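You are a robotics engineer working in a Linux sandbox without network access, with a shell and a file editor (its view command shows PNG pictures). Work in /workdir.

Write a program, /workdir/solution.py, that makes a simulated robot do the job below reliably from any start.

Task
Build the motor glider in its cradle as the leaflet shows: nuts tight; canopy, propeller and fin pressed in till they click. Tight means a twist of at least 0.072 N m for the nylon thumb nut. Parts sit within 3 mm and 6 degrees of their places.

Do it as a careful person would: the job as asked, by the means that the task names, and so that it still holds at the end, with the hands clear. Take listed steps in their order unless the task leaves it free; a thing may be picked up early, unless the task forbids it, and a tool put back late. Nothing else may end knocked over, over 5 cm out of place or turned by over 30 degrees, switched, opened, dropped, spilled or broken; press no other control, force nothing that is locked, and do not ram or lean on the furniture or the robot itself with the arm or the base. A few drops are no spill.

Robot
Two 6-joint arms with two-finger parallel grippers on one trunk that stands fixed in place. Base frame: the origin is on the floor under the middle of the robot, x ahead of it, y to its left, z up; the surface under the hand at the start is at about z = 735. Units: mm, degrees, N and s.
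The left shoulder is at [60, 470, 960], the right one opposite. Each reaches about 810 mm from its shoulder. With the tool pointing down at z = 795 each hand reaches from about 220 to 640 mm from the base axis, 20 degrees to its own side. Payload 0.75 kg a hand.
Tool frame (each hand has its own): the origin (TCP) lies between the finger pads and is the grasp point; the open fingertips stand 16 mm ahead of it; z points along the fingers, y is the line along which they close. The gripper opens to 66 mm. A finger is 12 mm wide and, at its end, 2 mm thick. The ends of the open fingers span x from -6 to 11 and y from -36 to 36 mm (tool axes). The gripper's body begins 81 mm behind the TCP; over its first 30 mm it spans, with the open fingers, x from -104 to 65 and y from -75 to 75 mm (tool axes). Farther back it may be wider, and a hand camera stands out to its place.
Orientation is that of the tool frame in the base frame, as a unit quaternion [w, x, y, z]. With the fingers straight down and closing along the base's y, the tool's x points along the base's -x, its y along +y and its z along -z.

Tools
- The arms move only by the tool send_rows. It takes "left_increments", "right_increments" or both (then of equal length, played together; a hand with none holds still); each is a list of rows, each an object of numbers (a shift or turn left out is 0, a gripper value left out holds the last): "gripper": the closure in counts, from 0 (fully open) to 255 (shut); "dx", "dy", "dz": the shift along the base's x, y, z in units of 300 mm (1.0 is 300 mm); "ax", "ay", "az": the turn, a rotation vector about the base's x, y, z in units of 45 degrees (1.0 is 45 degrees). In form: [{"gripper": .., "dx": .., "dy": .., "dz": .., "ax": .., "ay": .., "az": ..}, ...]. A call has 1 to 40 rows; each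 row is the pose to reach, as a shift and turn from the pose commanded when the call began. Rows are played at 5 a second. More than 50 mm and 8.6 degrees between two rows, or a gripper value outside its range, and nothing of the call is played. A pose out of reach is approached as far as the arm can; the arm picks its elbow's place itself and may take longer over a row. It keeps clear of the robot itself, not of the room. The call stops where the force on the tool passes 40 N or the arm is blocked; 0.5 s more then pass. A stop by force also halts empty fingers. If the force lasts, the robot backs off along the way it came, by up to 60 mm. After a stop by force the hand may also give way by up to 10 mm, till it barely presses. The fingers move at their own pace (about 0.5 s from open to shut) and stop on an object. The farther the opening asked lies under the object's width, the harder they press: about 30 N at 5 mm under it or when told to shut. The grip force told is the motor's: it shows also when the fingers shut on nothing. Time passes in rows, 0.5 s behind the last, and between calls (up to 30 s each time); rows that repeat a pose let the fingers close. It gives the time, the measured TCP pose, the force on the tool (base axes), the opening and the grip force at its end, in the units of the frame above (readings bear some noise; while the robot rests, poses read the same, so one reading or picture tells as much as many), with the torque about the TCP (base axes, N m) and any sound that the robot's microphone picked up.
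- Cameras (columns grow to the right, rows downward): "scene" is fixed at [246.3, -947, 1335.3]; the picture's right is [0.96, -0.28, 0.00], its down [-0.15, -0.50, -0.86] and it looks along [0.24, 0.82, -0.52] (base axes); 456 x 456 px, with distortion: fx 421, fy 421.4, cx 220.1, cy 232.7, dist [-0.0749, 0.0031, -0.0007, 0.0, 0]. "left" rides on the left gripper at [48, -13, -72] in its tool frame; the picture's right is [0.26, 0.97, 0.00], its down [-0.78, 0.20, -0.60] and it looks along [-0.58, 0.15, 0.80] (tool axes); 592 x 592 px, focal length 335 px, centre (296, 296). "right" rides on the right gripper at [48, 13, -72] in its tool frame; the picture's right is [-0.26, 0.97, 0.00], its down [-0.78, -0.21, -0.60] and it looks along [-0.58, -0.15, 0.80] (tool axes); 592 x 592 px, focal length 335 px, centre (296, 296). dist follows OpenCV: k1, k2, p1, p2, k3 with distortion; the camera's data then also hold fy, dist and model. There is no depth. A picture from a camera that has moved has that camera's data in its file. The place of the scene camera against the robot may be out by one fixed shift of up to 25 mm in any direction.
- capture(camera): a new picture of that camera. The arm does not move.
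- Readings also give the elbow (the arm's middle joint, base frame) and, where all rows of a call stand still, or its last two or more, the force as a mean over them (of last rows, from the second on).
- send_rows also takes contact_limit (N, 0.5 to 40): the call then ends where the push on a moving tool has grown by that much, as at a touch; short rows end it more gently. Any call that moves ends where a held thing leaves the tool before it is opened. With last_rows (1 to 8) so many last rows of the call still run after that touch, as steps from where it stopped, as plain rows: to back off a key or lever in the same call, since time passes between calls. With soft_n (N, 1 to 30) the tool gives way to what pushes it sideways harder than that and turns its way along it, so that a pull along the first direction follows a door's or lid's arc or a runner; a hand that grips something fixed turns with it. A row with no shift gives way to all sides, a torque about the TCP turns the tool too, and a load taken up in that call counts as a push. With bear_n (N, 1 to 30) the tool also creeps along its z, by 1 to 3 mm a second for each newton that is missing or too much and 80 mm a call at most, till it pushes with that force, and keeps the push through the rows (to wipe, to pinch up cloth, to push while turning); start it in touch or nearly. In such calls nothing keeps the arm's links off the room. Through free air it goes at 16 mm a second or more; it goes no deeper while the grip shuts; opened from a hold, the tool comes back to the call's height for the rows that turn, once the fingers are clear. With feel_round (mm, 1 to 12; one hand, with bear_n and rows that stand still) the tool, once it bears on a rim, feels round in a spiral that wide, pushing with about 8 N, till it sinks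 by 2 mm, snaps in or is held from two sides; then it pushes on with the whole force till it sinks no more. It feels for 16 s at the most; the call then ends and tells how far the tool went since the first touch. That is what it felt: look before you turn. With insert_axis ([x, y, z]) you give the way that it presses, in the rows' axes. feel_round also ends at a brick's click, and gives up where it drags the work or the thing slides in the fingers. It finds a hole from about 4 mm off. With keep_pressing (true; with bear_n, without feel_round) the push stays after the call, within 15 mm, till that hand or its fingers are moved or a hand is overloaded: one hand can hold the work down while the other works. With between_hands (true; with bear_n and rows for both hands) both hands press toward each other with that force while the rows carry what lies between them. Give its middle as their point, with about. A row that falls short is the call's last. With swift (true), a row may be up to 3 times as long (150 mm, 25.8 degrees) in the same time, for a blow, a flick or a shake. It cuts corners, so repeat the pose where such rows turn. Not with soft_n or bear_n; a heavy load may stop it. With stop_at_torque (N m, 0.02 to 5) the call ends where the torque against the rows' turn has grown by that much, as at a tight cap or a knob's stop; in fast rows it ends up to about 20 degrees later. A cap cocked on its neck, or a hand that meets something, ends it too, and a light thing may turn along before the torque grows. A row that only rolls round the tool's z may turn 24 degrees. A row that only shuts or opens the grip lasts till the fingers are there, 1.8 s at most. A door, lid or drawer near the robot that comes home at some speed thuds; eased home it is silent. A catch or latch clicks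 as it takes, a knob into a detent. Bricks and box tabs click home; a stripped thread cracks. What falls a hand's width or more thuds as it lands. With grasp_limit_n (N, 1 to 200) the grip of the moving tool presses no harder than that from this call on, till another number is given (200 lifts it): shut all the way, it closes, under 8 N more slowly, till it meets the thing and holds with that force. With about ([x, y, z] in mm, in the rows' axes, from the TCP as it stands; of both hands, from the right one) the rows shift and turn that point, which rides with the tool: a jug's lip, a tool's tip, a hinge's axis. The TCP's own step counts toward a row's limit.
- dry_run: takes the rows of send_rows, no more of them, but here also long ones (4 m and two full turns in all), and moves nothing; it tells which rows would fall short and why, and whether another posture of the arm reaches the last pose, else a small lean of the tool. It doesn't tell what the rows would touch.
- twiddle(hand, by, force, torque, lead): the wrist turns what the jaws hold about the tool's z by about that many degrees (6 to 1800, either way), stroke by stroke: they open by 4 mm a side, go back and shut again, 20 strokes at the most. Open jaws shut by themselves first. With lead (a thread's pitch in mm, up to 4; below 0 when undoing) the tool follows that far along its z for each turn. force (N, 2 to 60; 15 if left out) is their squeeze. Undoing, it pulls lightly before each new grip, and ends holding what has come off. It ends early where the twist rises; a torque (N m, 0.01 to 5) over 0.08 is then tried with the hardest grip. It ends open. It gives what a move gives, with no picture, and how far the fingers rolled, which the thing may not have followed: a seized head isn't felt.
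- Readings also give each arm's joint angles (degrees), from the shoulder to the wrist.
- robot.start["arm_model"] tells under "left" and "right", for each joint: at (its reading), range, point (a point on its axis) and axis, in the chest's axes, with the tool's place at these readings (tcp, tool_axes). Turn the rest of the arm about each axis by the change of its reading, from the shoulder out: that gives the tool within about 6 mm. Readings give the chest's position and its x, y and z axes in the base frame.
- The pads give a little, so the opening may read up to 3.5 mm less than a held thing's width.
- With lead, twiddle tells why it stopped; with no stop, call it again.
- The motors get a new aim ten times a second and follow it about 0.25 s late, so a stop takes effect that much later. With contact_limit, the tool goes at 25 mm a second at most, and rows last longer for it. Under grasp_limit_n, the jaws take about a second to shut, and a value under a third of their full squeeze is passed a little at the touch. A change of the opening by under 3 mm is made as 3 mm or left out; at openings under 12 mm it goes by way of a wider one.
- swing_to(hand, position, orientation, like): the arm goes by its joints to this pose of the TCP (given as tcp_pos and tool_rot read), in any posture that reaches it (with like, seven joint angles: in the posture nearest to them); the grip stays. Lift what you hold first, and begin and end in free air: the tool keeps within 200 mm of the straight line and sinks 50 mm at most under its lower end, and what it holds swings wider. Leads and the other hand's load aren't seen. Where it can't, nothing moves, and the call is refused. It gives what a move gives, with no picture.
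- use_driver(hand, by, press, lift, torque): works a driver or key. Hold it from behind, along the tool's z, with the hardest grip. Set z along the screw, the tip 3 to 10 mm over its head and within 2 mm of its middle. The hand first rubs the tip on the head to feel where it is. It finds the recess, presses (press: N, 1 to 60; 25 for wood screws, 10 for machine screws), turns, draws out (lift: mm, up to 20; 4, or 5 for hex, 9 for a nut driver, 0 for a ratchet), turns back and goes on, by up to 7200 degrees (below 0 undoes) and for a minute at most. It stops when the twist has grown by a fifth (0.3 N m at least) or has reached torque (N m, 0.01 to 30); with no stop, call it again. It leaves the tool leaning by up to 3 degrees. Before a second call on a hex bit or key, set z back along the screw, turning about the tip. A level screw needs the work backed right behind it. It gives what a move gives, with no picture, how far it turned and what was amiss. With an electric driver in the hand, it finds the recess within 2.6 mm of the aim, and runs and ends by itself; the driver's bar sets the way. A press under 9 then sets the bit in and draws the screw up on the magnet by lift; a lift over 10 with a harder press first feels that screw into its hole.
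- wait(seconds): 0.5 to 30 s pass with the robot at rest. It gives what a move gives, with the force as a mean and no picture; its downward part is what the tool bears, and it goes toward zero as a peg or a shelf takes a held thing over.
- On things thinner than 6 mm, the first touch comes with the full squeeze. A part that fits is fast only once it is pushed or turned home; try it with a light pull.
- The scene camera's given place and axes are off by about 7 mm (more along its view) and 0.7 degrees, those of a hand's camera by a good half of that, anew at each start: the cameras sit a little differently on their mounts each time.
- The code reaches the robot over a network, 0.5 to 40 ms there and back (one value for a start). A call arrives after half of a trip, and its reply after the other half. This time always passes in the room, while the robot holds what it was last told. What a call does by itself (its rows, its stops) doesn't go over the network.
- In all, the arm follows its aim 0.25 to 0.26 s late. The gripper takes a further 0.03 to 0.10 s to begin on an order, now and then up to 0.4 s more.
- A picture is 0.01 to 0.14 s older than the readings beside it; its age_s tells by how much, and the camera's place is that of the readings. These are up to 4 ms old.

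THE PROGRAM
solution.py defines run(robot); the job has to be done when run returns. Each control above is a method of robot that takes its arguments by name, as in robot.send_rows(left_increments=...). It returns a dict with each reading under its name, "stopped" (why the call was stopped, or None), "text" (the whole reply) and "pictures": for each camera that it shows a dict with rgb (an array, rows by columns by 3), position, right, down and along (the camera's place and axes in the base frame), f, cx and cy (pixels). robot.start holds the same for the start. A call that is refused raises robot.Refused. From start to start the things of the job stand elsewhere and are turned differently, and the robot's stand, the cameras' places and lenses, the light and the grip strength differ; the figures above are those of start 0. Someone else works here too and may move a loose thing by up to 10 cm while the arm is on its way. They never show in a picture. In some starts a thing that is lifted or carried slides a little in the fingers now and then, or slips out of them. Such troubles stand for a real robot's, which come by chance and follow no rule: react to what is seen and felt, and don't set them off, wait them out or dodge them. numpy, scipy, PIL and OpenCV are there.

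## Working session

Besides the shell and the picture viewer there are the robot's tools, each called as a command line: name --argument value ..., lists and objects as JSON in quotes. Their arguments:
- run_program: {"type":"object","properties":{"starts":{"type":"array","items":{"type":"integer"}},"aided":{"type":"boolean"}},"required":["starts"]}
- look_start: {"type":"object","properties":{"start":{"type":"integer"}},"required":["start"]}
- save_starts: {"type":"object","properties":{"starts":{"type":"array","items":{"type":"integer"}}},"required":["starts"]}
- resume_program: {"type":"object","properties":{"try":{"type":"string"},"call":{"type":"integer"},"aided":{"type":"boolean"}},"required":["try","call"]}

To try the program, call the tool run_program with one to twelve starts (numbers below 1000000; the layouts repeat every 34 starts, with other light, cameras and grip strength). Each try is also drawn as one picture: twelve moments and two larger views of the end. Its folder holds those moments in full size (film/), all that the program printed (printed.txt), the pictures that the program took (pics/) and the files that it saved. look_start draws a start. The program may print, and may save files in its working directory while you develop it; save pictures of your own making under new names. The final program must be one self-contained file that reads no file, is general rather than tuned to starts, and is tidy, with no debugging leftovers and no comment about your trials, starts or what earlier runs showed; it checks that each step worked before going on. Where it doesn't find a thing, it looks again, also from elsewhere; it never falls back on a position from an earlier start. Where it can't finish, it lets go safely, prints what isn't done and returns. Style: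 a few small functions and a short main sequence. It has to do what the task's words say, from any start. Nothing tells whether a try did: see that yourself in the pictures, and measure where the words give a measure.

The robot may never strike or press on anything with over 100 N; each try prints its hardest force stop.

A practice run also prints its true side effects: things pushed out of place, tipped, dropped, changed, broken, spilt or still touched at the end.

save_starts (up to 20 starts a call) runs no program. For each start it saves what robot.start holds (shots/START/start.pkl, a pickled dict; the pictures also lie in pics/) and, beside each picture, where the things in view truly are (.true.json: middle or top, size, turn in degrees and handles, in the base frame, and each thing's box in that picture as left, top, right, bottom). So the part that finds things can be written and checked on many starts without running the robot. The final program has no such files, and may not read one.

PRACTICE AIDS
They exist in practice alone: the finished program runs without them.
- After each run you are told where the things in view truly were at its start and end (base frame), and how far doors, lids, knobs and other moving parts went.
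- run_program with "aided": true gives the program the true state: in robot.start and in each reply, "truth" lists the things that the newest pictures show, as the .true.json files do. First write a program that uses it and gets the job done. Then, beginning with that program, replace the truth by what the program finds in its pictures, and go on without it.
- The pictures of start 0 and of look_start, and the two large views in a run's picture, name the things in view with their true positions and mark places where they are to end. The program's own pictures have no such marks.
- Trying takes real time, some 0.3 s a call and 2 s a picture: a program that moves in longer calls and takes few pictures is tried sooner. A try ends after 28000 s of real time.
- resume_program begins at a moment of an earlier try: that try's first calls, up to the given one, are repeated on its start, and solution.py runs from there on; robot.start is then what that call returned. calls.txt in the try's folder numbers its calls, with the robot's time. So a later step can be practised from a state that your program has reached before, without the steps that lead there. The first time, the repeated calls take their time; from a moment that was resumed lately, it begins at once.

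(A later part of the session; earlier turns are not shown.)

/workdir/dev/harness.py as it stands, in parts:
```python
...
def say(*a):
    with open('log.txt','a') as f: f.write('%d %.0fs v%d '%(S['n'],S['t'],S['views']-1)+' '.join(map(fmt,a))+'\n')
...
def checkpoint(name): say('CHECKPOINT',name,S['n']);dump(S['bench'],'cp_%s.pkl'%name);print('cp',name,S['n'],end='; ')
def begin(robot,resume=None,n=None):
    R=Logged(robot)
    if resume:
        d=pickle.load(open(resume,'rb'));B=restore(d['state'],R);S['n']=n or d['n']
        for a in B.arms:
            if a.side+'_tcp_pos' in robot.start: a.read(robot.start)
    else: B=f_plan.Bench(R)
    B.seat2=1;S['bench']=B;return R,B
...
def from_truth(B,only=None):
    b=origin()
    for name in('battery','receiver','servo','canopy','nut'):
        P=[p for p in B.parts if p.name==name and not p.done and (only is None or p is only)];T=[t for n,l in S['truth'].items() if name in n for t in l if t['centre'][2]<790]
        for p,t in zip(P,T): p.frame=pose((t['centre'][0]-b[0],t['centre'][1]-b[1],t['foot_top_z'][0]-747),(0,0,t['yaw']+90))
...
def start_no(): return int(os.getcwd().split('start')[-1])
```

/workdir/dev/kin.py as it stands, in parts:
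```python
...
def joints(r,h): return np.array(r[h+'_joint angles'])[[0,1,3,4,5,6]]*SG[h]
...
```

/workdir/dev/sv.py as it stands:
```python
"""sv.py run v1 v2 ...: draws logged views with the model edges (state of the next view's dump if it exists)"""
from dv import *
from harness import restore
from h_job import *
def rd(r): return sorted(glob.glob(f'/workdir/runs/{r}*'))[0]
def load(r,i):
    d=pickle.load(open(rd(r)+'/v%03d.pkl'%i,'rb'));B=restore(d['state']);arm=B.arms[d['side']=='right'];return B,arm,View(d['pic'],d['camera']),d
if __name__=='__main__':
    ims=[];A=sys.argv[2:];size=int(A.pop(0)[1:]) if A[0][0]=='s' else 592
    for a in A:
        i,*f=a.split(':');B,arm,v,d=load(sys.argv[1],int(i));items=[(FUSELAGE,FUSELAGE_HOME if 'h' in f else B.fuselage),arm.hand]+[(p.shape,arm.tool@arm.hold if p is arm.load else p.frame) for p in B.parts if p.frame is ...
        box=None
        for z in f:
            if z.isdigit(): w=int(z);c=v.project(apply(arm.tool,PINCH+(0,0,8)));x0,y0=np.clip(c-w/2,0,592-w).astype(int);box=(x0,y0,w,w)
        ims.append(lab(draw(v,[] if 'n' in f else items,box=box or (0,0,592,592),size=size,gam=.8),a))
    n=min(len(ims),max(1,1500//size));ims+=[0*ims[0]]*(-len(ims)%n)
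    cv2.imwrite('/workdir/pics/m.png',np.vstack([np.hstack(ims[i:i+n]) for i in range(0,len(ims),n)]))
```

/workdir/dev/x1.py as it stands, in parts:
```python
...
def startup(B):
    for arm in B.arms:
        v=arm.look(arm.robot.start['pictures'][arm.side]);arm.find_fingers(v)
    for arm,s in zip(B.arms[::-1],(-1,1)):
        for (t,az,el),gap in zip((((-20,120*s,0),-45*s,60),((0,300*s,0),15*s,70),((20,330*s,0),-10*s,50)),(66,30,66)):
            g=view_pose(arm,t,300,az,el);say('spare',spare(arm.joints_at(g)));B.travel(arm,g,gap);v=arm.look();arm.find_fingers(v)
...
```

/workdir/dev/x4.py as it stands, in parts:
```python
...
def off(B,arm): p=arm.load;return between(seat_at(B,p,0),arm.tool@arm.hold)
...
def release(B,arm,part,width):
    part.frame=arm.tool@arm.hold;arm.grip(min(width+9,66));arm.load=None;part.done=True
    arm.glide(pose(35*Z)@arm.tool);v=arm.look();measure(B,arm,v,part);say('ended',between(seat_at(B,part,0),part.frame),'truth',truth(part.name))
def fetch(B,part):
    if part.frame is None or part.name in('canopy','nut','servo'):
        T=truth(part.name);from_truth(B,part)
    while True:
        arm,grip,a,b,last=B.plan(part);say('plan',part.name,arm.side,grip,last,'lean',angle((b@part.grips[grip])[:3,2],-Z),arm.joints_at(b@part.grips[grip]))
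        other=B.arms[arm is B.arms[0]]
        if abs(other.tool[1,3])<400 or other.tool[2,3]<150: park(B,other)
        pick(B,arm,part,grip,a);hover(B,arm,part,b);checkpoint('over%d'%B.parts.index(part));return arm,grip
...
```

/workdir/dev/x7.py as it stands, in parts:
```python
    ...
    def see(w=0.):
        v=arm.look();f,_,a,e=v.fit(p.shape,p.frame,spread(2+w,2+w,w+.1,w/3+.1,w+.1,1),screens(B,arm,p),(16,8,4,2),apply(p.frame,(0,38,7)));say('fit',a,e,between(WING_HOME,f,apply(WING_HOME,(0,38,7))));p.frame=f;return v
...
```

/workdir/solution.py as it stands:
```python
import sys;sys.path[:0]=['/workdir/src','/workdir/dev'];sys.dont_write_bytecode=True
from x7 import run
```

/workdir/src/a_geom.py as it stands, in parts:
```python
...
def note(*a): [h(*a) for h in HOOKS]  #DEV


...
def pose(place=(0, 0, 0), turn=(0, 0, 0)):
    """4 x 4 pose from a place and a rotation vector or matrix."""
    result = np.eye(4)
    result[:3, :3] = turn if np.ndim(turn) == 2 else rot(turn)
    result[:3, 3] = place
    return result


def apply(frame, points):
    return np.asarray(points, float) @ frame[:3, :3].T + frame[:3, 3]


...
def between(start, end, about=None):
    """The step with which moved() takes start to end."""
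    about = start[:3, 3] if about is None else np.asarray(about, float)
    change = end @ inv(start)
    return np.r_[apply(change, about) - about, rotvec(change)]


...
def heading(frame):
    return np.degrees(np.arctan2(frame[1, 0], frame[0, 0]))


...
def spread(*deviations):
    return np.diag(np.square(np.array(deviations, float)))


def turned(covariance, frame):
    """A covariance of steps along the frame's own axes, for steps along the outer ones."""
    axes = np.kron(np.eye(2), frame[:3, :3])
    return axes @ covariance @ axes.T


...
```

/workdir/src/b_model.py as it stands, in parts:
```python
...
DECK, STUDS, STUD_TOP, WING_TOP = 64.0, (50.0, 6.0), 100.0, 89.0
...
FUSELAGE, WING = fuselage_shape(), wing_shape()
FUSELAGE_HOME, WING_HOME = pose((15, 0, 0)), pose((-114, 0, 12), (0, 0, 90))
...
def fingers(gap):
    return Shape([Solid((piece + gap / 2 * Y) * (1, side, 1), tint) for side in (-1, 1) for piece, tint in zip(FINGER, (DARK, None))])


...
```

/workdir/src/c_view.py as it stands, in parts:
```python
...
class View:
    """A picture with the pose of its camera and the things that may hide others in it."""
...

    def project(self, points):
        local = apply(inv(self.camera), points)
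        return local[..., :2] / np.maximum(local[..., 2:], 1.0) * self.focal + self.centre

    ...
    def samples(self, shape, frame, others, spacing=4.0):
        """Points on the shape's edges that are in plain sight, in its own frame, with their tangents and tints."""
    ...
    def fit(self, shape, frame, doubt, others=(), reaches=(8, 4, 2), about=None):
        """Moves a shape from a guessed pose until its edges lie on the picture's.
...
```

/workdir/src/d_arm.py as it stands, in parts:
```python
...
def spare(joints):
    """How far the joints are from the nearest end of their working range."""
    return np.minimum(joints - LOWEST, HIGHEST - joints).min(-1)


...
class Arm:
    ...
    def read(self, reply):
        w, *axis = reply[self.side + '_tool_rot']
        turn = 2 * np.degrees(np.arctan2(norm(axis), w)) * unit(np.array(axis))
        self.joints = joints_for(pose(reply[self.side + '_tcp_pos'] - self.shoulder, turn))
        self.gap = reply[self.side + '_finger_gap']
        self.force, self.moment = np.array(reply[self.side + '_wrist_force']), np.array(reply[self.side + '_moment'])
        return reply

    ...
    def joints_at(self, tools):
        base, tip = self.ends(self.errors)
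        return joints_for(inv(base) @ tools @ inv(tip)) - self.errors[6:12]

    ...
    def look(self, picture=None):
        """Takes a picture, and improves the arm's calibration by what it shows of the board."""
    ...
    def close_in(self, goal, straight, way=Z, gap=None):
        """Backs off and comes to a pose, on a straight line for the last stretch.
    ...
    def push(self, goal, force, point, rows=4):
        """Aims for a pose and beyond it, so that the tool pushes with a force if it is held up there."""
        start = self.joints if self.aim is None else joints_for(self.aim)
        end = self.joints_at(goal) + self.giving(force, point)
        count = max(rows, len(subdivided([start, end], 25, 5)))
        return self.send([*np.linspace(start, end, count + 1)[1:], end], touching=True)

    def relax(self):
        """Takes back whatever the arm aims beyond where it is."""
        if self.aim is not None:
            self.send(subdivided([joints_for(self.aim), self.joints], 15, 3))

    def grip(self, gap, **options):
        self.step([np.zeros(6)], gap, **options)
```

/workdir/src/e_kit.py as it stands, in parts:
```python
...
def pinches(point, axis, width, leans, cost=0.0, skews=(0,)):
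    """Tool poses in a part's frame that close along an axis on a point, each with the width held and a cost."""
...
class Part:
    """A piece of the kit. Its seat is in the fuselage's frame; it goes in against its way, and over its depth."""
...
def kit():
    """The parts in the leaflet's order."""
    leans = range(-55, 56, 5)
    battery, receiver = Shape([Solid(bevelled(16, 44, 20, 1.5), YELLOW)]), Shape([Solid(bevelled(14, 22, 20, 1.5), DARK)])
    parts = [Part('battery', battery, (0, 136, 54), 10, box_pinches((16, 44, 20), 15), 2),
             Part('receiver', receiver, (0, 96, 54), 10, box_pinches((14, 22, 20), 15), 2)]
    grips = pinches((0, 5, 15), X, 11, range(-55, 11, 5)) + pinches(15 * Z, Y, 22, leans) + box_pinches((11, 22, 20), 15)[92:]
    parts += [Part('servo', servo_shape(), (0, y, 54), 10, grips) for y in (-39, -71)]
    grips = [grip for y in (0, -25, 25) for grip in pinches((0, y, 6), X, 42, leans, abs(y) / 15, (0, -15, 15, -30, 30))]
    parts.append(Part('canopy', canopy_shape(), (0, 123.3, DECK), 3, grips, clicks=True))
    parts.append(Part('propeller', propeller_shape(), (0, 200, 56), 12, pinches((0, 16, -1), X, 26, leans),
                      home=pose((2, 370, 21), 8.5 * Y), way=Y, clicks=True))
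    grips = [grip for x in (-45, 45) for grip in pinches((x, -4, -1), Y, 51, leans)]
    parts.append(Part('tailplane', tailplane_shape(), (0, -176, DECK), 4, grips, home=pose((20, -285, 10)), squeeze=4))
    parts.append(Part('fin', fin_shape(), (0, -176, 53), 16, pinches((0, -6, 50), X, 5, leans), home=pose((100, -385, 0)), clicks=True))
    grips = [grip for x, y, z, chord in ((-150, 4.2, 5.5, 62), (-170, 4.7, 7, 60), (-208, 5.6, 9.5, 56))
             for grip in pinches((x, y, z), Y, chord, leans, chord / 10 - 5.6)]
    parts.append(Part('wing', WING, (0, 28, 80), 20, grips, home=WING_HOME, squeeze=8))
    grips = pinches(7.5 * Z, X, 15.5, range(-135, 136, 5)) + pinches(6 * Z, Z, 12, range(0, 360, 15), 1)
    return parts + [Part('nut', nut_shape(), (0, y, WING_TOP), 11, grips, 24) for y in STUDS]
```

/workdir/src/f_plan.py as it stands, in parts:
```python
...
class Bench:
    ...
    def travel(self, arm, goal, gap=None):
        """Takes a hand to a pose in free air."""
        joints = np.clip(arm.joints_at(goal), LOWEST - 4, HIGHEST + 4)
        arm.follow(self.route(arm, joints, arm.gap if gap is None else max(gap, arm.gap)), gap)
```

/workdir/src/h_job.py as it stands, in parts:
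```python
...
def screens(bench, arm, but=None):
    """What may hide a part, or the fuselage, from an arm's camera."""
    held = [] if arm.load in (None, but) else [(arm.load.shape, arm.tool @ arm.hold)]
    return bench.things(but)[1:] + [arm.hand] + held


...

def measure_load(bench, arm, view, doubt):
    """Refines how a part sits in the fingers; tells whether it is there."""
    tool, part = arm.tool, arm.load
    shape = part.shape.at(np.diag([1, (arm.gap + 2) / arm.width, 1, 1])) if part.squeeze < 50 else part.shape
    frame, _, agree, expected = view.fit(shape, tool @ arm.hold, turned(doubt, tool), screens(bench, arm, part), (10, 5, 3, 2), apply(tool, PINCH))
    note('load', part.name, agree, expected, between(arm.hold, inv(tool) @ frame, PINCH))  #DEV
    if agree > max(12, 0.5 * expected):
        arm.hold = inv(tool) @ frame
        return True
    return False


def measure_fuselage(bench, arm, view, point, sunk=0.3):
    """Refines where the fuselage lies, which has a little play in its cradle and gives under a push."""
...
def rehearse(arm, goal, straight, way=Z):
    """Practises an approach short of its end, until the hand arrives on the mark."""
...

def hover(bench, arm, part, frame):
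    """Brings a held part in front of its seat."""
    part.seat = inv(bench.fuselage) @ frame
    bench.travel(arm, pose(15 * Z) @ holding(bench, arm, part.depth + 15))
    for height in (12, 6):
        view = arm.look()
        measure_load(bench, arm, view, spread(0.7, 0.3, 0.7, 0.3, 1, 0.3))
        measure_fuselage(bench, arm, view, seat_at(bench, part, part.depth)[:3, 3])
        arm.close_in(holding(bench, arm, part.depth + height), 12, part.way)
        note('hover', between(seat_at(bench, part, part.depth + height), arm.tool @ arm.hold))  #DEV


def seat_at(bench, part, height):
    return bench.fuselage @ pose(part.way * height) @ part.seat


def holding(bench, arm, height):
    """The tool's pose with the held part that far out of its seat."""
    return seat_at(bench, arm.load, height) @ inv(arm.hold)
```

resume_program --try "026_start12" --call 12 --aided true

```text
start 12: the program ran to its end; ended at 77 s after 38 calls; force stops 0; side effects: none; picture: runs/027_start12/film.png
truly, at the start (base frame, mm): slim battery middle [570.0, 227.0, 757.0], turned 99.0 degrees; glider receiver middle [644.0, 411.0, 757.0], turned -14.0 degrees; tail servo middle [519.0, -136.0, 760.0], turned -105.0 degrees; tail servo middle [473.0, -438.0, 760.0], turned -106.0 degrees; glider wing middle [440.0, -20.0, 769.0], turned 0.0 degrees; glider tailplane middle [575.0, -304.0, 759.0], turned -90.0 degrees; glider canopy middle [651.0, 158.0, 759.0], turned 92.0 degrees; nylon thumb nut middle [703.0, 398.0, 753.0], turned 34.0 degrees; glider fin middle [655.0, -408.0, 789.0], turned -90.0 degrees; glider propeller middle [557.0, 361.0, 768.0], turned -180.0 degrees; glider fuselage middle [570.0, -24.0, 815.0], turned -90.0 degrees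; blue project board middle [555.0, -20.0, 771.0], turned -90.0 degrees
truly, at the end (base frame, mm): slim battery middle [570.0, 227.0, 757.0], turned 99.0 degrees; glider receiver middle [644.0, 411.0, 757.0], turned -14.0 degrees; tail servo middle [519.0, -136.0, 760.0], turned -105.0 degrees; tail servo middle [473.0, -438.0, 760.0], turned -106.0 degrees; glider wing middle [439.0, -21.0, 769.0], turned 0.0 degrees; glider tailplane middle [575.0, -305.0, 759.0], turned -90.0 degrees; glider canopy middle [651.0, 158.0, 759.0], turned 92.0 degrees; nylon thumb nut middle [703.0, 398.0, 753.0], turned 34.0 degrees; glider fin middle [655.0, -408.0, 789.0], turned -90.0 degrees; glider propeller middle [557.0, 361.0, 768.0], turned -180.0 degrees; blue project board middle [555.0, -20.0, 771.0], turned -90.0 degrees; glider fuselage middle [570.0, -24.0, 815.0], turned -90.0 degrees
```

```bash
cd /workdir; dev/lg 027; python dev/sv.py 027 s370 1 2 3 4
```

```text
13 v-1 G [ 0. -0.64 -0.77] [-66.14 53.87 68.1 46.92 53.65 86.62]
16 v0 fit 281 299 [-0.19 -0. 0.09 0.05 -0.13 0.05]
17 v0 rehearsed [ 5.44 6. 3.25 0.34 0.31 -0.01]
18 v0 rehearsed [ 0.33 0.85 -0.97 0.09 0.12 0.26]
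19 v1 fit 247 249 [-0.15 -0. 0.09 0.02 -0.12 -0. ]
20 v1 at [ 1.34 2.36 1.02 -0.15 -0.12 -0.11] 0.08 [-1.4 3.7 -0.1]
21 v1 at [-0.52 -1.27 -0.34 -0.06 0.21 -0.3 ] -0.08 [-1.6 3.4 1.7]
22 v1 at [-0.12 0.5 0.63 -0.12 -0.03 0.16] -0.56 [-1.1 2.5 1.2]
23 v1 gap 27.80
24 v2 fit 180 205 [ 0.5 -1.46 -0.41 0.02 -1.36 0.41]
26 v3 fit 107 209 [ 0.94 -1.18 9.98 0.98 -1.46 0.48]
26 v3 in hand [-0.18 0.12 2.53 0.43 0.42 0.23] 21.30 [(([-116., -1., 35.]), 90.0, 1, ([22., 48.]))]
28 v4 fit 99 212 [ 1.74 -2.11 51.83 1.71 -0.49 0.46]
28 v4 in hand [ 0.7 -0.21 1.99 0.86 -0.47 0.5 ] 17.40 [(([-115., -2., 76.]), 90.0, 1, ([62., 90.]))]
31 v5 fit 101 210 [-2.49 -3.26 44.27 1.79 0.27 0.63]
31 v5 in hand [ 0.91 -0.23 1.73 0.69 -0.72 0.47] 17.30 [(([-119., -3., 68.]), 90.0, 1, ([53., 82.]))]
34 v5 G [ 0. -0.64 -0.77] [-66.24 54.05 67.53 46.72 54.3 86.8 ]
36 v6 fit 284 302 [-1.1 -1.23 0.08 0.05 -0.12 -0.08]
37 v6 rehearsed [ 2.9 1.62 10.75 -0.36 -0.23 -0.17]
38 v6 rehearsed [ 0.89 0.28 -0.75 -0.34 0.02 0.08]
39 v7 fit 249 250 [-1.26 -1.31 0.11 -0.01 -0.16 -0.08]
40 v7 at [ 1.52 1.86 0.79 0.01 0.11 -0.09] 0.38 [-1.4 2.6 1.6]
41 v7 at [-0.05 -0.44 -0.42 -0.06 0.02 -0.24] 0.29 [-1.8 3. 1.3]
42 v7 gap 27.80
43 v8 fit 190 209 [-0.9 -3.67 0.14 -0.09 -2.11 0.56]
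45 v9 fit 115 210 [ 0.2 -4.82 12.57 0.52 -2.47 0.66]
45 v9 in hand [-0.34 0.25 2.81 0.47 0.59 0.05] 21.40 [(([-117., -4., 38.]), 91.0, 2, ([26., 50.]))]
47 v10 fit 101 211 [ 0.71 -5.27 51.85 1.36 -1.23 0.93]
47 v10 in hand [ 0.67 0.07 1.95 0.88 -0.47 0.22] 17.40 [(([-116., -5., 76.]), 91.0, 2, ([63., 90.]))]
```

View /workdir/pics/m.png

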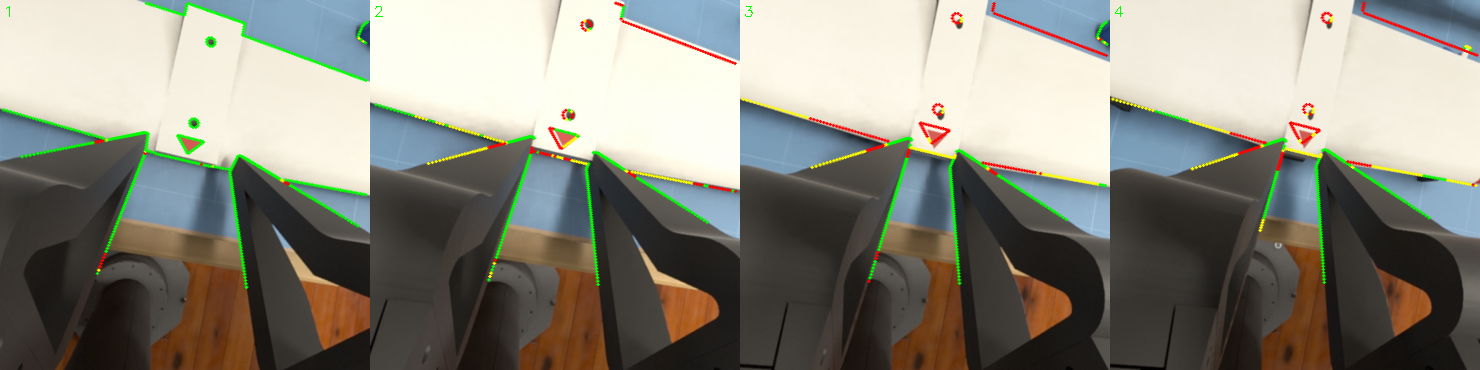

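```bash
cd /workdir; python - <<'E'
s=open('src/e_kit.py').read()
a=s.index("    grips = [grip for x, y, z, chord in");b=s.index("    parts.append(Part('wing'")
s=s[:a]+'''    grips = [grip for lean in range(-50, -24, 5) for grip in pinches((0, 40, 9) - rot(lean * X) @ (3 * Z), X, 32, [lean])]
'''+s[b:]
s=s.replace("home=WING_HOME, squeeze=8))","home=WING_HOME, squeeze=25))").replace("(0, 123.3, DECK), 3,","(0, 123.3, DECK), 16,")
open('src/e_kit.py','w').write(s)
s=open('src/h_job.py').read()
s=s.replace("    shape = part.shape.at(np.diag([1, (arm.gap + 2) / arm.width, 1, 1])) if part.squeeze < 50 else part.shape\n    frame, _, agree, expected = view.fit(shape,","    frame, _, agree, expected = view.fit(squashed(arm),")
s=s.replace("def measure_load(",'''def squashed(arm):
    """The shape of the held part; foam is narrower in the grip."""
    if arm.load.squeeze > 50:
        return arm.load.shape
    return arm.load.shape.at(np.diag([*(1 + ((arm.gap + 2) / arm.width - 1) * arm.hold[1, :3].round() ** 2), 1]))


def measure_load(''')
a=s.index("def hover(");b=s.index("def seat_at(")
s=s[:a]+'''def sight_seat(bench, arm):
    """Holds the part where it hides least of its seat, and measures both."""
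    part, mouth, choices = arm.load, seat_at(bench, arm.load, arm.load.depth)[:3, 3], []
    for shift in ((0, 0, 25), (-30, 0, 25), (30, 0, 25), (0, -45, 30), (0, 45, 30), (0, 70, 25)):
        tool = pose(shift) @ holding(bench, arm, part.depth + 5)
        view = View.planned(tool @ arm.mount)
        points, tangents, _ = view.samples(FUSELAGE, bench.fuselage, [(part.shape, tool @ arm.hold), (fingers(arm.gap), tool)])
        weights = 1 / (1 + (norm(apply(bench.fuselage, points) - mouth, axis=1) / 60) ** 2)
        if spare(arm.joints_at(tool)) > -4:
            choices.append((min(*(weights @ tangents[:, :2] ** 2), 12) - norm(shift) / 15, shift, tool))
    _, shift, tool = max(choices, key=lambda choice: choice[0])
    note('sight', shift, [round(choice[0]) for choice in choices])  #DEV
    bench.travel(arm, tool)
    view = arm.look()
    measure_load(bench, arm, view, spread(0.7, 0.3, 0.7, 0.3, 1, 0.3))
    measure_fuselage(bench, arm, view, mouth)


def hover(bench, arm, part, frame):
    """Brings a held part in front of its seat."""
    part.seat = inv(bench.fuselage) @ frame
    sight_seat(bench, arm)
    rehearse(arm, holding(bench, arm, part.depth + 7), 12, part.way)
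    view = arm.look()
    measure_load(bench, arm, view, spread(0.5, 0.3, 0.5, 0.3, 1, 0.3))
    measure_fuselage(bench, arm, view, seat_at(bench, part, part.depth)[:3, 3])


'''+s[b:]
open('src/h_job.py','w').write(s)
s=open('src/c_view.py').read()
s=s.replace('''    def project(self, points):''','''    @staticmethod
    def planned(camera):
        """A blank view, to work out what a hand's camera would see."""
        return View(dict(rgb=np.zeros((592, 1, 3)), f=335, cx=296, cy=296), camera)

    def project(self, points):''')
open('src/c_view.py','w').write(s)
E
cat > dev/x6.py <<'E'
from x4 import *
def pecks(B,arm,part,n=12,inn=7,look=3):
    D=part.depth;m=np.zeros(3);W=part.way
    for k in range(n):
        arm.close_in(pose(m)@holding(B,arm,D-inn),12-m@W,W);o=off(B,arm);block=o[:3]@W-D+inn;say('peck',o[:3]-D*W,o[3:],arm.force)
        m=.4*(o[:3]-o[:3]@W*W)+block*W
        if block<1.5 or k%look==look-1:
            v=arm.look();measure_load(B,arm,v,spread(.5,.3,.5,.3,2,.3));measure_fuselage(B,arm,v,seat_at(B,part,D)[:3,3],2);say('now',off(B,arm))
        if block<1.5: return True
def press(B,arm,part,forces):
    for F in forces:
        r=arm.push(holding(B,arm,0),-F*part.way,seat_at(B,part,0)[:3,3]);say('push',F,off(B,arm),arm.force)
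        if r.get('heard'): break
    arm.relax();v=arm.look();measure_load(B,arm,v,spread(1,.3,1,.5,2,.5));measure_fuselage(B,arm,v,seat_at(B,part,0)[:3,3]);say('seated',off(B,arm))
def run(robot):
    k=start_no();R,B=begin(robot);startup(B);checkpoint('seen');from_truth(B)
    for i in {7:(0,1,4),11:(6,7),12:(8,)}[k]:
        part=B.parts[i];arm,grip=fetch(B,part)
        if not pecks(B,arm,part): return
        press(B,arm,part,range(2,32,2) if part.clicks else (1,))
        release(B,arm,part,part.widths[grip]);checkpoint('done%d'%i)
E
sed -i 's/from x[0-9]* import/from x6 import/' solution.py;  timeout 500 python dev/sim.py 0 1 7 8 11 25 | sed 's/ bat.*win/ win/'
```

```text
0 [455 -70] win:Lx25/25
1 [505 -70] win:Lx29/29
7 [505 -20] win:Lx25/25
8 [555  80] win:Lx25/25
11 [555 -20] win:Lx34/34
25 [555  30] win:Lx25/25
```

run_program --starts '[7,11,12]' --aided true

```text
start 7: the program ran to its end; ended at 131 s after 73 calls; force stops 0; side effects: gl receiver is still touched; picture: runs/028_start7/film.png
truly, at the start (base frame, mm): slim battery middle [469.0, 41.0, 757.0], turned -103.0 degrees; glider receiver middle [564.0, 410.0, 757.0], turned 140.0 degrees; tail servo middle [399.0, -322.0, 760.0], turned 123.0 degrees; tail servo middle [420.0, -411.0, 760.0], turned -13.0 degrees; glider wing middle [390.0, -20.0, 769.0], turned 0.0 degrees; glider tailplane middle [525.0, -304.0, 759.0], turned -90.0 degrees; glider canopy middle [571.0, 259.0, 759.0], turned -141.0 degrees; nylon thumb nut middle [662.0, 352.0, 753.0], turned 113.0 degrees; nylon thumb nut middle [593.0, -69.0, 753.0], turned -76.0 degrees; glider fin middle [605.0, -408.0, 789.0], turned -90.0 degrees; glider propeller middle [507.0, 361.0, 768.0],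 turned -180.0 degrees; glider fuselage middle [520.0, -24.0, 815.0], turned -90.0 degrees; blue project board middle [505.0, -20.0, 771.0], turned -90.0 degrees
truly, at the end (base frame, mm): slim battery middle [520.0, 123.0, 809.0], turned -90.0 degrees; glider receiver middle [519.0, 77.0, 817.0], turned 90.0 degrees; tail servo middle [399.0, -322.0, 760.0], turned 123.0 degrees; tail servo middle [420.0, -411.0, 760.0], turned -13.0 degrees; glider wing middle [390.0, -20.0, 769.0], turned 0.0 degrees; glider tailplane middle [525.0, -305.0, 759.0], turned -90.0 degrees; glider canopy middle [571.0, 259.0, 759.0], turned -141.0 degrees; nylon thumb nut middle [662.0, 352.0, 753.0], turned 113.0 degrees; nylon thumb nut middle [593.0, -69.0, 753.0], turned -76.0 degrees; glider fin middle [605.0, -408.0, 789.0], turned -90.0 degrees; glider propeller middle [507.0, 360.0, 768.0], turned -180.0 degrees; glider fuselage middle [519.0, -17.0, 814.0], turned -90.0 degrees; blue project board middle [505.0, -20.0, 771.0], turned -90.0 degrees; glider leaflet middle [964.0, 5.0, 868.0], turned -88.0 degrees
cp seen 12; cp over0 30; cp done0 38; cp over1 57;

start 11: the program crashed; ended at 56 s after 37 calls; force stops 0; side effects: none; picture: runs/028_start11/film.png
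truly, at the start (base frame, mm): slim battery middle [466.0, 348.0, 757.0], turned 122.0 degrees; glider receiver middle [643.0, 236.0, 757.0], turned 51.0 degrees; tail servo middle [459.0, -469.0, 760.0], turned -128.0 degrees; tail servo middle [438.0, -335.0, 760.0], turned -105.0 degrees; glider wing middle [440.0, -20.0, 769.0], turned 0.0 degrees; glider tailplane middle [575.0, -304.0, 759.0], turned -90.0 degrees; glider canopy middle [749.0, 373.0, 759.0], turned -164.0 degrees; nylon thumb nut middle [656.0, 285.0, 753.0], turned 54.0 degrees; nylon thumb nut middle [725.0, -430.0, 753.0], turned 57.0 degrees; glider fin middle [655.0, -408.0, 789.0], turned -90.0 degrees; glider propeller middle [557.0, 361.0, 768.0], turned -180.0 degrees; glider fuselage middle [570.0, -24.0, 815.0], turned -90.0 degrees; blue project board middle [555.0, -20.0, 771.0], turned -90.0 degrees
truly, at the end (base frame, mm): slim battery middle [466.0, 348.0, 757.0], turned 122.0 degrees; glider receiver middle [643.0, 236.0, 757.0], turned 51.0 degrees; tail servo middle [459.0, -469.0, 760.0], turned -128.0 degrees; tail servo middle [438.0, -335.0, 760.0], turned -105.0 degrees; glider wing middle [440.0, -20.0, 769.0], turned 0.0 degrees; glider tailplane middle [539.0, -197.0, 799.0], turned -91.0 degrees; glider canopy middle [749.0, 373.0, 759.0], turned -164.0 degrees; nylon thumb nut middle [656.0, 285.0, 753.0], turned 54.0 degrees; nylon thumb nut middle [725.0, -430.0, 753.0], turned 57.0 degrees; glider fin middle [655.0, -408.0, 789.0], turned -90.0 degrees; glider propeller middle [557.0, 361.0, 768.0], turned -180.0 degrees; blue project board middle [555.0, -20.0, 771.0], turned -90.0 degrees; glider fuselage middle [570.0, -24.0, 815.0], turned -90.0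 degrees; racing drone middle [508.0, 781.0, 963.0], turned -2.0 degrees
cp seen 12; cp over6 29; cp done6 37; Traceback (most recent call last):
  File "<frozen runpy>", line 203, in _run_module_as_main
  File "<frozen runpy>", line 88, in _run_code
  File "/workdir/dev/x6.py", line 18, in run
    part=B.parts[i];arm,grip=fetch(B,part)
                             ~~~~~^^^^^^^^
  File "/workdir/dev/x4.py", line 21, in fetch
    arm,grip,a,b,last=B.plan(part);say('plan',part.name,arm.side,grip,last,'lean',angle((b@part.grips[grip])[:3,2],-Z),arm.joints_at(b@part.grips[grip]))
                      ~~~~~~^^^^^^
  File "/workdir/src/f_plan.py", line 105, in plan
    raise Trouble(f'the {part.name} cannot be reached')
a_geom.Trouble: the fin cannot be reached

start 12: the program ran to its end; ended at 71 s after 39 calls; force stops 0; side effects: none; picture: runs/028_start12/film.png
truly, at the start (base frame, mm): slim battery middle [570.0, 227.0, 757.0], turned 99.0 degrees; glider receiver middle [644.0, 411.0, 757.0], turned -14.0 degrees; tail servo middle [519.0, -136.0, 760.0], turned -105.0 degrees; tail servo middle [473.0, -438.0, 760.0], turned -106.0 degrees; glider wing middle [440.0, -20.0, 769.0], turned 0.0 degrees; glider tailplane middle [575.0, -304.0, 759.0], turned -90.0 degrees; glider canopy middle [651.0, 158.0, 759.0], turned 92.0 degrees; nylon thumb nut middle [703.0, 398.0, 753.0], turned 34.0 degrees; glider fin middle [655.0, -408.0, 789.0], turned -90.0 degrees; glider propeller middle [557.0, 361.0, 768.0], turned -180.0 degrees; glider fuselage middle [570.0, -24.0, 815.0], turned -90.0 degrees; blue project board middle [555.0, -20.0, 771.0], turned -90.0 degrees
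truly, at the end (base frame, mm): slim battery middle [570.0, 227.0, 757.0], turned 99.0 degrees; glider receiver middle [644.0, 411.0, 757.0], turned -14.0 degrees; tail servo middle [519.0, -136.0, 760.0], turned -105.0 degrees; tail servo middle [473.0, -438.0, 760.0], turned -106.0 degrees; glider wing middle [570.0, 11.0, 837.0], turned -90.0 degrees; glider tailplane middle [575.0, -305.0, 759.0], turned -90.0 degrees; glider canopy middle [651.0, 158.0, 759.0], turned 92.0 degrees; nylon thumb nut middle [703.0, 398.0, 753.0], turned 34.0 degrees; glider fin middle [655.0, -408.0, 789.0], turned -90.0 degrees; glider propeller middle [557.0, 361.0, 768.0], turned -180.0 degrees; glider fuselage middle [569.0, -22.0, 815.0], turned -90.0 degrees; blue project board middle [555.0, -20.0, 771.0], turned -90.0 degrees; glider leaflet middle [1000.0, 0.0, 868.0], turned -89.0 degrees
cp seen 12; cp over8 31; cp done8 39;
```

```bash
cd /workdir; dev/lg 028_start7 | grep -vE " (measure|load|fuselage|rehearsed|at grip) "; dev/lg 028_start11 | grep -vE " (measure|rehearsed|at grip) "; dev/lg 028_start12 | grep -vE " (measure|rehearsed) "
```

```text
12 v7 CHECKPOINT seen 12
12 v7 plan battery left 65 True lean 10.00 [-39.54 49.34 56.84 6.79 69.33 140.41]
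23 v9 gripped 42.90 44.00 [ 1.1 -2.27 0.75 -0.34 -0.54 0.13] [0.9 0.4 2.2]
25 v10 sight (0, 0, 25) [10, 9, 3, 8, 8, 7]
30 v12 CHECKPOINT over0 30
31 v12 peck [ 0.72 -0.65 -5.67] [0.2 0.07 0.08] [-1.3 1.3 2.3]
32 v13 now [-2.42 1.02 5.8 -0.63 0.43 0.08]
33 v13 push 1 [-0.03 -0.29 0.04 0.12 0.25 0.15] [-8.2 5.3 7.2]
35 v14 seated [-0.18 2.79 -1.66 0.86 0.55 0.17]
38 v15 ended [-0.67 1. -1.69 0.88 0.55 -0.57] truth [(([ 16., 135., 64.]), 0.0, 0, ([54., 74.]))]
38 v15 CHECKPOINT done0 38
38 v15 plan receiver left 26 True lean 10.01 [ -36.98 60.28 35.56 -7.75 81.24 -123.49]
50 v17 gripped 12.90 14.00 [ 0.56 0.36 -0.76 0.01 -0.19 0.02] [-1.4 -0.2 1. ]
52 v18 sight (0, 0, 25) [10, 9, 8, 7]
57 v20 CHECKPOINT over1 57
58 v20 peck [ 0.77 -1.14 -2. ] [-0.03 -0.25 0. ] [-1.8 2.4 5.2]
59 v20 peck [ 0.88 1.13 -2.94] [ 0.06 -0.16 0.16] [-2.5 1. 3.9]
60 v20 peck [-0.51 0.49 -2.94] [ 0.23 0.29 -0.2 ] [-2.5 2.7 5. ]
61 v21 now [-0.94 0.13 8.83 -0.84 0.82 -0.34]
62 v21 peck [ 0.68 -2.16 -1.32] [-0.38 -0.37 -0.05] [-0.7 2.1 5.1]
63 v21 peck [ 0.39 -2.44 -1.52] [-0.06 -0.03 0.08] [-1.2 2. 5.9]
64 v21 peck [-0.61 -0.88 -1.98] [0.03 0.2 0.06] [-3.5 2.7 6.6]
65 v22 now [ 0.45 0.02 8.77 0.65 0.3 -0.03]
66 v22 peck [ 1.02 -2.66 -0.58] [ 0.13 -0.54 0.23] [-2.3 1.7 5.2]
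67 v22 peck [ 0. 0.01 -0.96] [-0.07 0.29 -0.23] [-2.6 3. 6. ]
68 v22 peck [ 0.38 0.4 -0.9 ] [-0.08 -0.17 0.05] [-4.2 2.9 6.5]
69 v23 now [0.52 1.3 8.65 0.19 0.04 0.06]
70 v23 peck [ 0.78 -1.9 -0.73] [ 0.14 -0.2 0.06] [-1.6 3.8 5.8]
71 v23 peck [ 0.06 -1.19 -0.38] [-0.09 -0.28 0.07] [-2.5 1.9 6.1]
72 v23 peck [-0.44 -0.4 -0.82] [-0.16 0.09 -0.2 ] [-4. 5.2 5.7]
73 v24 now [-0.65 -1.89 8.83 0.71 0.06 -0.3 ]
2 v1 look r no grid
12 v7 CHECKPOINT seen 12
12 v7 plan tailplane right 22 True lean 0.00 [29.54 47.27 60.94 0.21 73.29 32.76]
22 v9 gripped 45.10 51.00 [ 1.71 -0.11 0.7 0.24 -0.34 0.18] [-0.5 0.2 1.2]
23 v10 load tailplane 255 318 [-1.84 -0.81 0.89 -2.21 -0.3 -0.57]
24 v10 sight (30, 0, 25) [-2, -3, 0, -4, -4, -5]
26 v11 load tailplane 167 317 [ 0.08 0.11 -0.22 -0.11 -0.6 0.12]
26 v11 fuselage 44 48 [-0.02 0.2 -0.02 0. 0.06 -0.08]
29 v12 load tailplane 193 318 [-0.07 -0.16 0.05 -0.14 0.07 0.1 ]
29 v12 fuselage 0 0 [0. 0.2 0. 0. 0. 0. ]
29 v12 CHECKPOINT over6 29
30 v12 peck [-1. 0.03 -7.31] [-0.05 -0.02 -0.14] [0.3 0.6 1.5]
31 v13 load tailplane 87 330 [-0.07 0.05 -0.14 -0.08 -5.82 0.41]
31 v13 fuselage 0 4 [0. 0.2 0. 0. 0. 0. ]
31 v13 now [-0.88 -0.03 -3.49 -0.05 -0.03 -0.1 ]
32 v13 push 1 [-2.72 -0.84 -5.05 -0.37 0.57 -0.15] [-1.6 -1.4 0. ]
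34 v14 load tailplane 44 317 [-0.36 0.26 0.34 -0.03 -4.48 -0.06]
34 v14 fuselage 0 73 [0. 0.2 0. 0. 0. 0. ]
34 v14 seated [-2.62 -1.14 -6.17 -0.39 0.53 -0.08]
37 v15 ended [-2.62 -1.14 -6.17 -0.39 0.53 -0.08] truth [(([ -16., -177., 52.]), -1.0, 35, ([ 0., 105.]))]
37 v15 CHECKPOINT done6 37
0 v0 look r no grid
2 v1 look r no grid
12 v7 CHECKPOINT seen 12
12 v7 plan wing left 5 True lean 40.00 [ -27.87 62.51 36.84 -40.78 66.99 -104.03]
20 v9 at grip [ 2.22 2.27 0.83 -0.27 -0.21 -0.05] [-1.6 3.1 1.5]
21 v9 at grip [-0.37 -1.14 0.02 -0.12 0.01 -0.1 ] [-1.6 2.4 1.8]
23 v9 gripped 26.60 32.00 [ 0.22 -2.57 1.08 -0.38 -0.1 -0.07] [-0.3 0.4 1. ]
24 v10 load wing 205 213 [ 2.48 2.56 0.48 0.73 0.09 -1.02]
25 v10 sight (0, 0, 25) [9, -2, 2, 0]
28 v11 load wing 210 232 [-0.09 0.03 0.22 0.33 0.02 -0.25]
28 v11 fuselage 89 95 [ 1.45 -1.05 -0.13 -0.02 -0.44 -0.15]
31 v12 load wing 217 231 [0.02 0.02 0. 0.07 0.54 0.03]
31 v12 fuselage 160 168 [ 0.03 0.37 -0.16 -0.02 -0.07 -0.04]
31 v12 CHECKPOINT over8 31
32 v12 peck [ 1.4 -0.16 -9.78] [0.05 0.44 0.08] [-0.5 0.3 0.2]
33 v13 load wing 124 194 [-0.1 0.11 0.29 -0.12 2.42 0.22]
33 v13 fuselage 202 211 [ 0.28 0.25 0.06 -0.09 -0. -0.12]
33 v13 now [-0.52 0.03 10.74 -2.29 0.32 -0.03]
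34 v13 push 1 [ 1.12 0.69 -0.06 -0.26 0.06 -0.2 ] [-2.9 2.1 1.2]
36 v14 load wing 167 191 [-0.03 -0.09 -0.16 -0.13 3.51 0.06]
36 v14 fuselage 196 225 [ 0.76 1.05 0.32 0.03 -0.07 -0.33]
36 v14 seated [-0.15 -0.3 2.7 -4.27 0.36 0.23]
39 v15 ended [-0.15 -0.3 2.7 -4.27 0.36 0.23] truth [(([15., 31., 90.]), 0.0, 0, ([ 80., 100.]))]
39 v15 CHECKPOINT done8 39
```

```bash
cd /workdir; dev/lg 028_start7 | grep -E " (load|fuselage) " | tail -14; python dev/sv.py 028_start7 s370 19:300 20:300 21:300 24:300
```

```text
35 v14 fuselage 144 234 [ 1.41 -1.74 -0.31 -0. -0.34 -0.04]
51 v18 load receiver 19 43 [ 1.06 0.5 -0.09 0.25 -0.1 -0.06]
54 v19 load receiver 20 42 [ 0.91 0.49 0.06 -0.1 0.29 0.02]
54 v19 fuselage 92 100 [ 2.14 -1.94 0.18 0. 0.1 -0.02]
57 v20 load receiver 19 42 [ 0.8 0.47 0.15 -0.09 0.6 0.01]
57 v20 fuselage 95 112 [ 1.2 -1.35 0.39 0.04 0.11 -0.06]
61 v21 load receiver 5 24 [-0.1 -0.23 0.13 -0.01 -0.21 -0.03]
61 v21 fuselage 74 109 [ 1.18 0.81 -1.81 1.09 -0.2 -0.08]
65 v22 load receiver 5 24 [ 0.1 -0.25 0.22 -0. -0.57 -0.04]
65 v22 fuselage 60 90 [-0.1 2.37 -2.97 0.57 -0.17 -0.02]
69 v23 load receiver 9 42 [ 0.02 0.21 -0.06 -0.05 0.25 0.02]
69 v23 fuselage 78 103 [-0.36 3.56 -3.12 0.34 -0.15 -0.03]
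73 v24 load receiver 4 42 [-0.1 0.07 -0.05 -0.02 0.03 0.01]
73 v24 fuselage 73 91 [-0.48 7.39 -3.25 -0.48 0.06 -0.07]
```

View /workdir/pics/m.png

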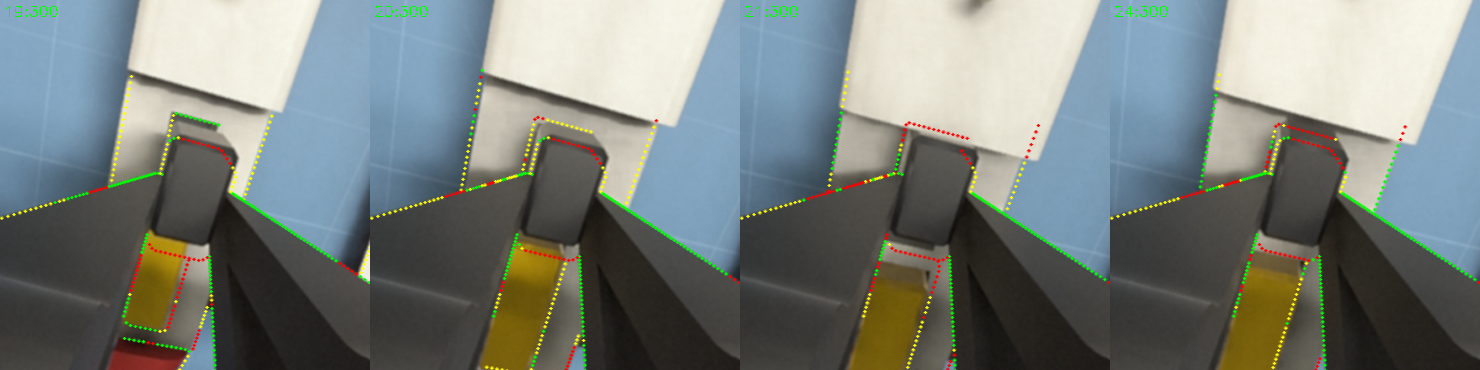

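```bash
cd /workdir; dev/lg 028_start7 | grep -E " (measure) rec"; python dev/sv.py 028_start7 s370 16:300 17:300 18:300 14:300
```

```text
43 v16 measure receiver 34 46 [-0.1 0.36 -0.03 0.03 0.06 -0.19]
46 v17 measure receiver 45 64 [-0.03 -0.14 -0.04 0.01 0.05 -0.24]
```

View /workdir/pics/m.png

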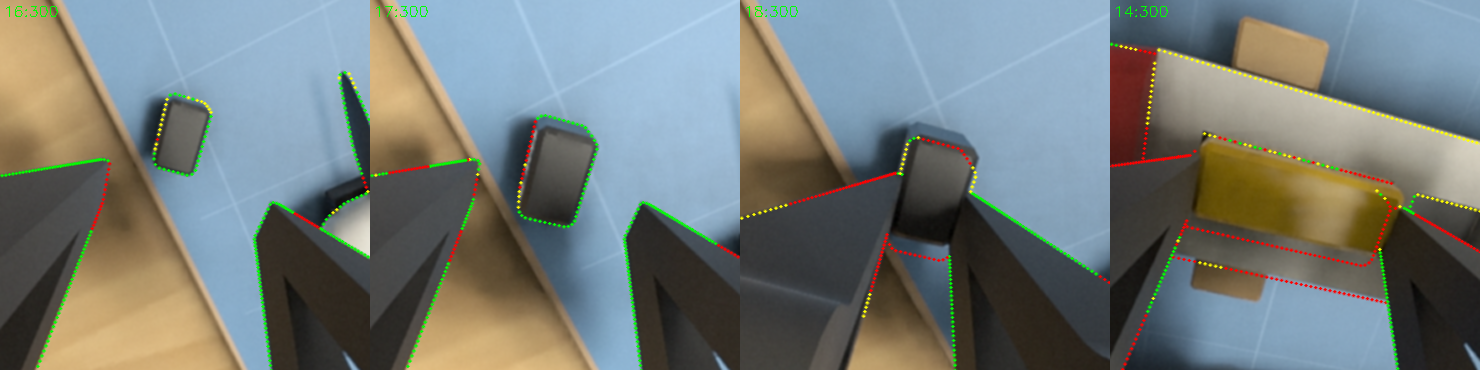

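```bash
cd /workdir; grep -E "^(4[6-9]|5[0-4]) " runs/028_start7/log.txt | cut -c1-170; cat > dev/t8.py <<'E'
from sv import *
for r,i,j in (('028_start7',18,1),('028_start7',19,1),('028_start7',10,0),('028_start7',11,0),('028_start7',12,0),('028_start7',14,0),('026_start7',17,1),('026_start7',19,1)):
    B,arm,v,d=load(r,i);p=B.parts[j];fr=arm.tool@arm.hold;out=[]
    for dx in (-6,-3,0,3,6):
      for dz in (-4,0,4):
        f,c,a,e=v.fit(p.shape,pose(arm.tool[:3,:3]@(dx,0,dz))@fr,turned(spread(3,1,3,1,3,2),arm.tool),screens(B,arm,p),(6,3,2),apply(arm.tool,PINCH));out.append((a,e,between(arm.hold,inv(arm.tool)@f,PINCH),f[:3,3]))
    print(r,i,*max(out,key=lambda o:o[0]),[t['centre'] for n,l in d['truth'].items() if p.name in n for t in l])
E
python dev/t8.py
```

```text
46 79s v16 look l new [-0.38 -0.42 0.24 0.1 -0.3 0. ] res [-0.25 -0.35 0.16 0.1 -0.26 -0.01]
46 79s v17 measure receiver 45 64 [-0.03 -0.14 -0.04 0.01 0.05 -0.24]
47 82s v17 at grip [ 2.04 -1.79 1.64 -0.13 -0.52 -0.01] [-0.6 -0.5 0.7]
48 85s v17 at grip [-0.74 0.55 -0.77 -0.08 0.21 -0. ] [-2.3 -0.2 1.3]
50 87s v17 gripped 12.90 14.00 [ 0.56 0.36 -0.76 0.01 -0.19 0.02] [-1.4 -0.2 1. ]
51 87s v17 look l new [-0.16 -0.37 0.21 0.07 -0.18 -0. ] res [-0.12 -0.32 0.17 0.08 -0.16 -0.01]
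51 87s v18 load receiver 19 43 [ 1.06 0.5 -0.09 0.25 -0.1 -0.06]
52 89s v18 sight (0, 0, 25) [10, 9, 8, 7]
54 93s v18 look l new [-1.94 2.14 0.09 -0.01 -0.03 -0.05] res [-1.26 1.51 0.01 -0.01 -0.01 0.02]
54 93s v19 load receiver 20 42 [ 0.91 0.49 0.06 -0.1 0.29 0.02]
54 93s v19 fuselage 92 100 [ 2.14 -1.94 0.18 0. 0.1 -0.02]
028_start7 18 38 47 [ 3.37 -0.61  0.47  0.01  0.47 -0.07] [ 60.46 430.64  -0.3 ] [[566.0, 410.0, 757.0]]
028_start7 19 35 42 [-0.54  1.05  6.79 -0.21 -3.07  0.17] [17.57 95.95 88.81] [[523.0, 74.0, 853.0]]
028_start7 10 89 103 [ 3.51 -0.08 -2.08 -0.06 -2.19 -0.16] [-35.33  62.47   2.8 ] [[469.0, 40.0, 757.0]]
028_start7 11 83 103 [ 2.8   1.17 -0.63  0.23 -0.91  0.08] [ 18.83 129.45 106.33] [[524.0, 108.0, 862.0]]
028_start7 12 75 97 [ 0.33  0.78 -1.6  -0.02 -4.18 -0.11] [ 10.97 136.41  71.94] [[519.0, 115.0, 827.0]]
028_start7 14 49 68 [ 5.21 -0.03 -3.59  0.   -0.22  0.02] [ 18.04 137.04  57.52] [[521.0, 115.0, 810.0]]
026_start7 17 39 48 [ 2.83 -0.03  0.17  0.48 -0.27  0.05] [ 59.99 431.08   0.15] [[565.0, 411.0, 757.0]]
026_start7 19 34 49 [ 3.38 -0.25 -0.66 -0.21  3.53 -0.61] [20.67 93.15 83.35] [[525.0, 75.0, 839.0]]
```

```bash
cd /workdir; cat > dev/t8.py <<'E'
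from sv import *
import re
r=sys.argv[1];L={int(m[1])+1:m[2] for m in re.finditer(r'v(-?\d+) look . new (\[.*?\])',open(rd(r)+'/log.txt').read())}
for i in range(int(sys.argv[2]),int(sys.argv[3])):
    B,arm,v,d=load(r,i);print(i,arm.joints.round(0),'gap',arm.gap,'age',d['pic'].get('age_s'),L.get(i),arm.force)
E
python dev/t8.py 028_start7 8 25 | sed 's/  */ /g'
```

```text
8 [-48. 51. 55. 5. 69. 146.] gap 66.0 age 0.02 [-0.36 0.78 -0.36 -0.37 0.15 -0.04] [-2.1 3.1 0.6]
9 [-48. 55. 55. 6. 66. 145.] gap 66.0 age 0.025 [-1.09 -0.14 0.4 -0.14 -0.37 -0.05] [-0.6 2. 0.7]
10 [-48. 56. 55. 6. 64. 145.] gap 42.9 age 0.015 [-0.26 -0.01 -0.02 -0.05 0.04 -0.05] [0.9 0.4 2.2]
11 [-40. 47. 52. 7. 75. 141.] gap 42.9 age 0.025 [ 1.17 -0.22 -0.25 -0.01 0.1 0. ] [ 1.4 -1.3 0.7]
12 [-40. 48. 56. 7. 72. 140.] gap 42.9 age 0.03 [ 0.56 -0.24 0.24 0.08 0.07 0.01] [0.5 0.4 0.6]
13 [-40. 48. 59. 9. 67. 139.] gap 42.9 age 0.024 [ 0.47 -0.06 -0.05 0.08 0.08 -0.01] [-1.3 1.3 2.3]
14 [-40. 49. 58. 10. 68. 138.] gap 42.9 age 0.042 [-0.05 -0.22 -0.01 0.04 0.02 0.02] [-8.3 5.8 8.1]
15 [-40. 48. 55. 9. 72. 139.] gap 52.8 age 0.027 [0.17 0.09 0.08 0.02 0. 0.03] [ 1.9 0. -0.8]
16 [ -4. 34. 86. -6. 55. -138.] gap 35.7 age 0.029 [-1.17 -0.83 -0.33 0.08 -0.2 0.01] [-0.8 0.3 0.7]
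17 [ -4. 39. 85. -7. 52. -137.] gap 35.7 age 0.014 [-0.38 -0.42 0.24 0.1 -0.3 0. ] [-2. 0.5 0.4]
18 [ -4. 41. 85. -8. 50. -136.] gap 12.9 age 0.021 [-0.16 -0.37 0.21 0.07 -0.18 -0. ] [-1.4 -0.2 1. ]
19 [ -36. 60. 28. -8. 89. -124.] gap 12.9 age 0.033 [-1.94 2.14 0.09 -0.01 -0.03 -0.05] [-2.6 1.1 0.5]
20 [ -37. 60. 32. -8. 85. -124.] gap 12.9 age 0.025 [-0.75 0.65 0.14 -0.08 -0.07 0.03] [ 0.8 -0.3 1.5]
21 [ -37. 61. 32. -8. 84. -123.] gap 12.9 age 0.015 [-0.54 0.34 0.13 -0.04 -0.09 0.03] [-2.5 2.7 5. ]
22 [ -37. 61. 32. -7. 84. -124.] gap 12.9 age 0.039 [-0.57 0.18 0.22 -0.02 -0.05 0.04] [-3.5 2.7 6.6]
23 [ -37. 59. 36. -8. 82. -123.] gap 12.9 age 0.029 [-0.39 -0.21 0.2 -0. -0.08 0.06] [-4.2 2.9 6.5]
24 [ -36. 59. 37. -8. 82. -123.] gap 12.9 age 0.043 [-0.24 -0. 0.42 -0.05 -0.06 0.03] [-4. 5.2 5.7]
```

```bash
cd /workdir; cat > dev/t8.py <<'E'
from sv import *
for r,ii,j in (('028_start7',(16,17,18),1),('028_start7',(8,9,10),0)):
  for i in ii:
    B,arm,v,d=load(r,i);p=B.parts[j];print(i,p.frame[:3,3],heading(p.frame),arm.tool[:3,0],apply(arm.tool,PINCH),None if arm.load is None else (arm.tool@arm.hold)[:3,3],[(t['centre'],t['yaw']) for n,l in d['truth'].items() if p.name in n for t in l])
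E
python dev/t8.py
```

```text
16 [ 59. 430.   0.] -130.0 [ 0.76 -0.63  0.17] [ 54.52 433.05  67.2 ] None [([564.0, 410.0, 757.0], 140.0)]
17 [ 58.89 430.37  -0.03] -130.19090514756422 [ 0.75 -0.64  0.16] [ 56.46 431.99  26.08] None [([564.0, 410.0, 757.0], 140.0)]
18 [ 58.85 430.23  -0.07] -130.43236359572325 [ 0.75 -0.64  0.17] [ 58.04 432.81  13.82] [ 57.4  432.46  -0.42] [([566.0, 410.0, 757.0], 140.0)]
8 [-36.  61.   0.] -13.0 [ 0.96 -0.23  0.16] [-42.26  64.61  61.44] None [([469.0, 41.0, 757.0], -103.0)]
9 [-36.06  61.43   0.06] -13.3228495504835 [ 0.96 -0.23  0.17] [-37.64  62.76  28.26] None [([469.0, 41.0, 757.0], -103.0)]
10 [-35.91  61.46   0.17] -13.274121075456717 [ 0.96 -0.22  0.18] [-36.61  60.76  15.79] [-37.75  62.96   0.04] [([469.0, 40.0, 757.0], -103.0)]
```

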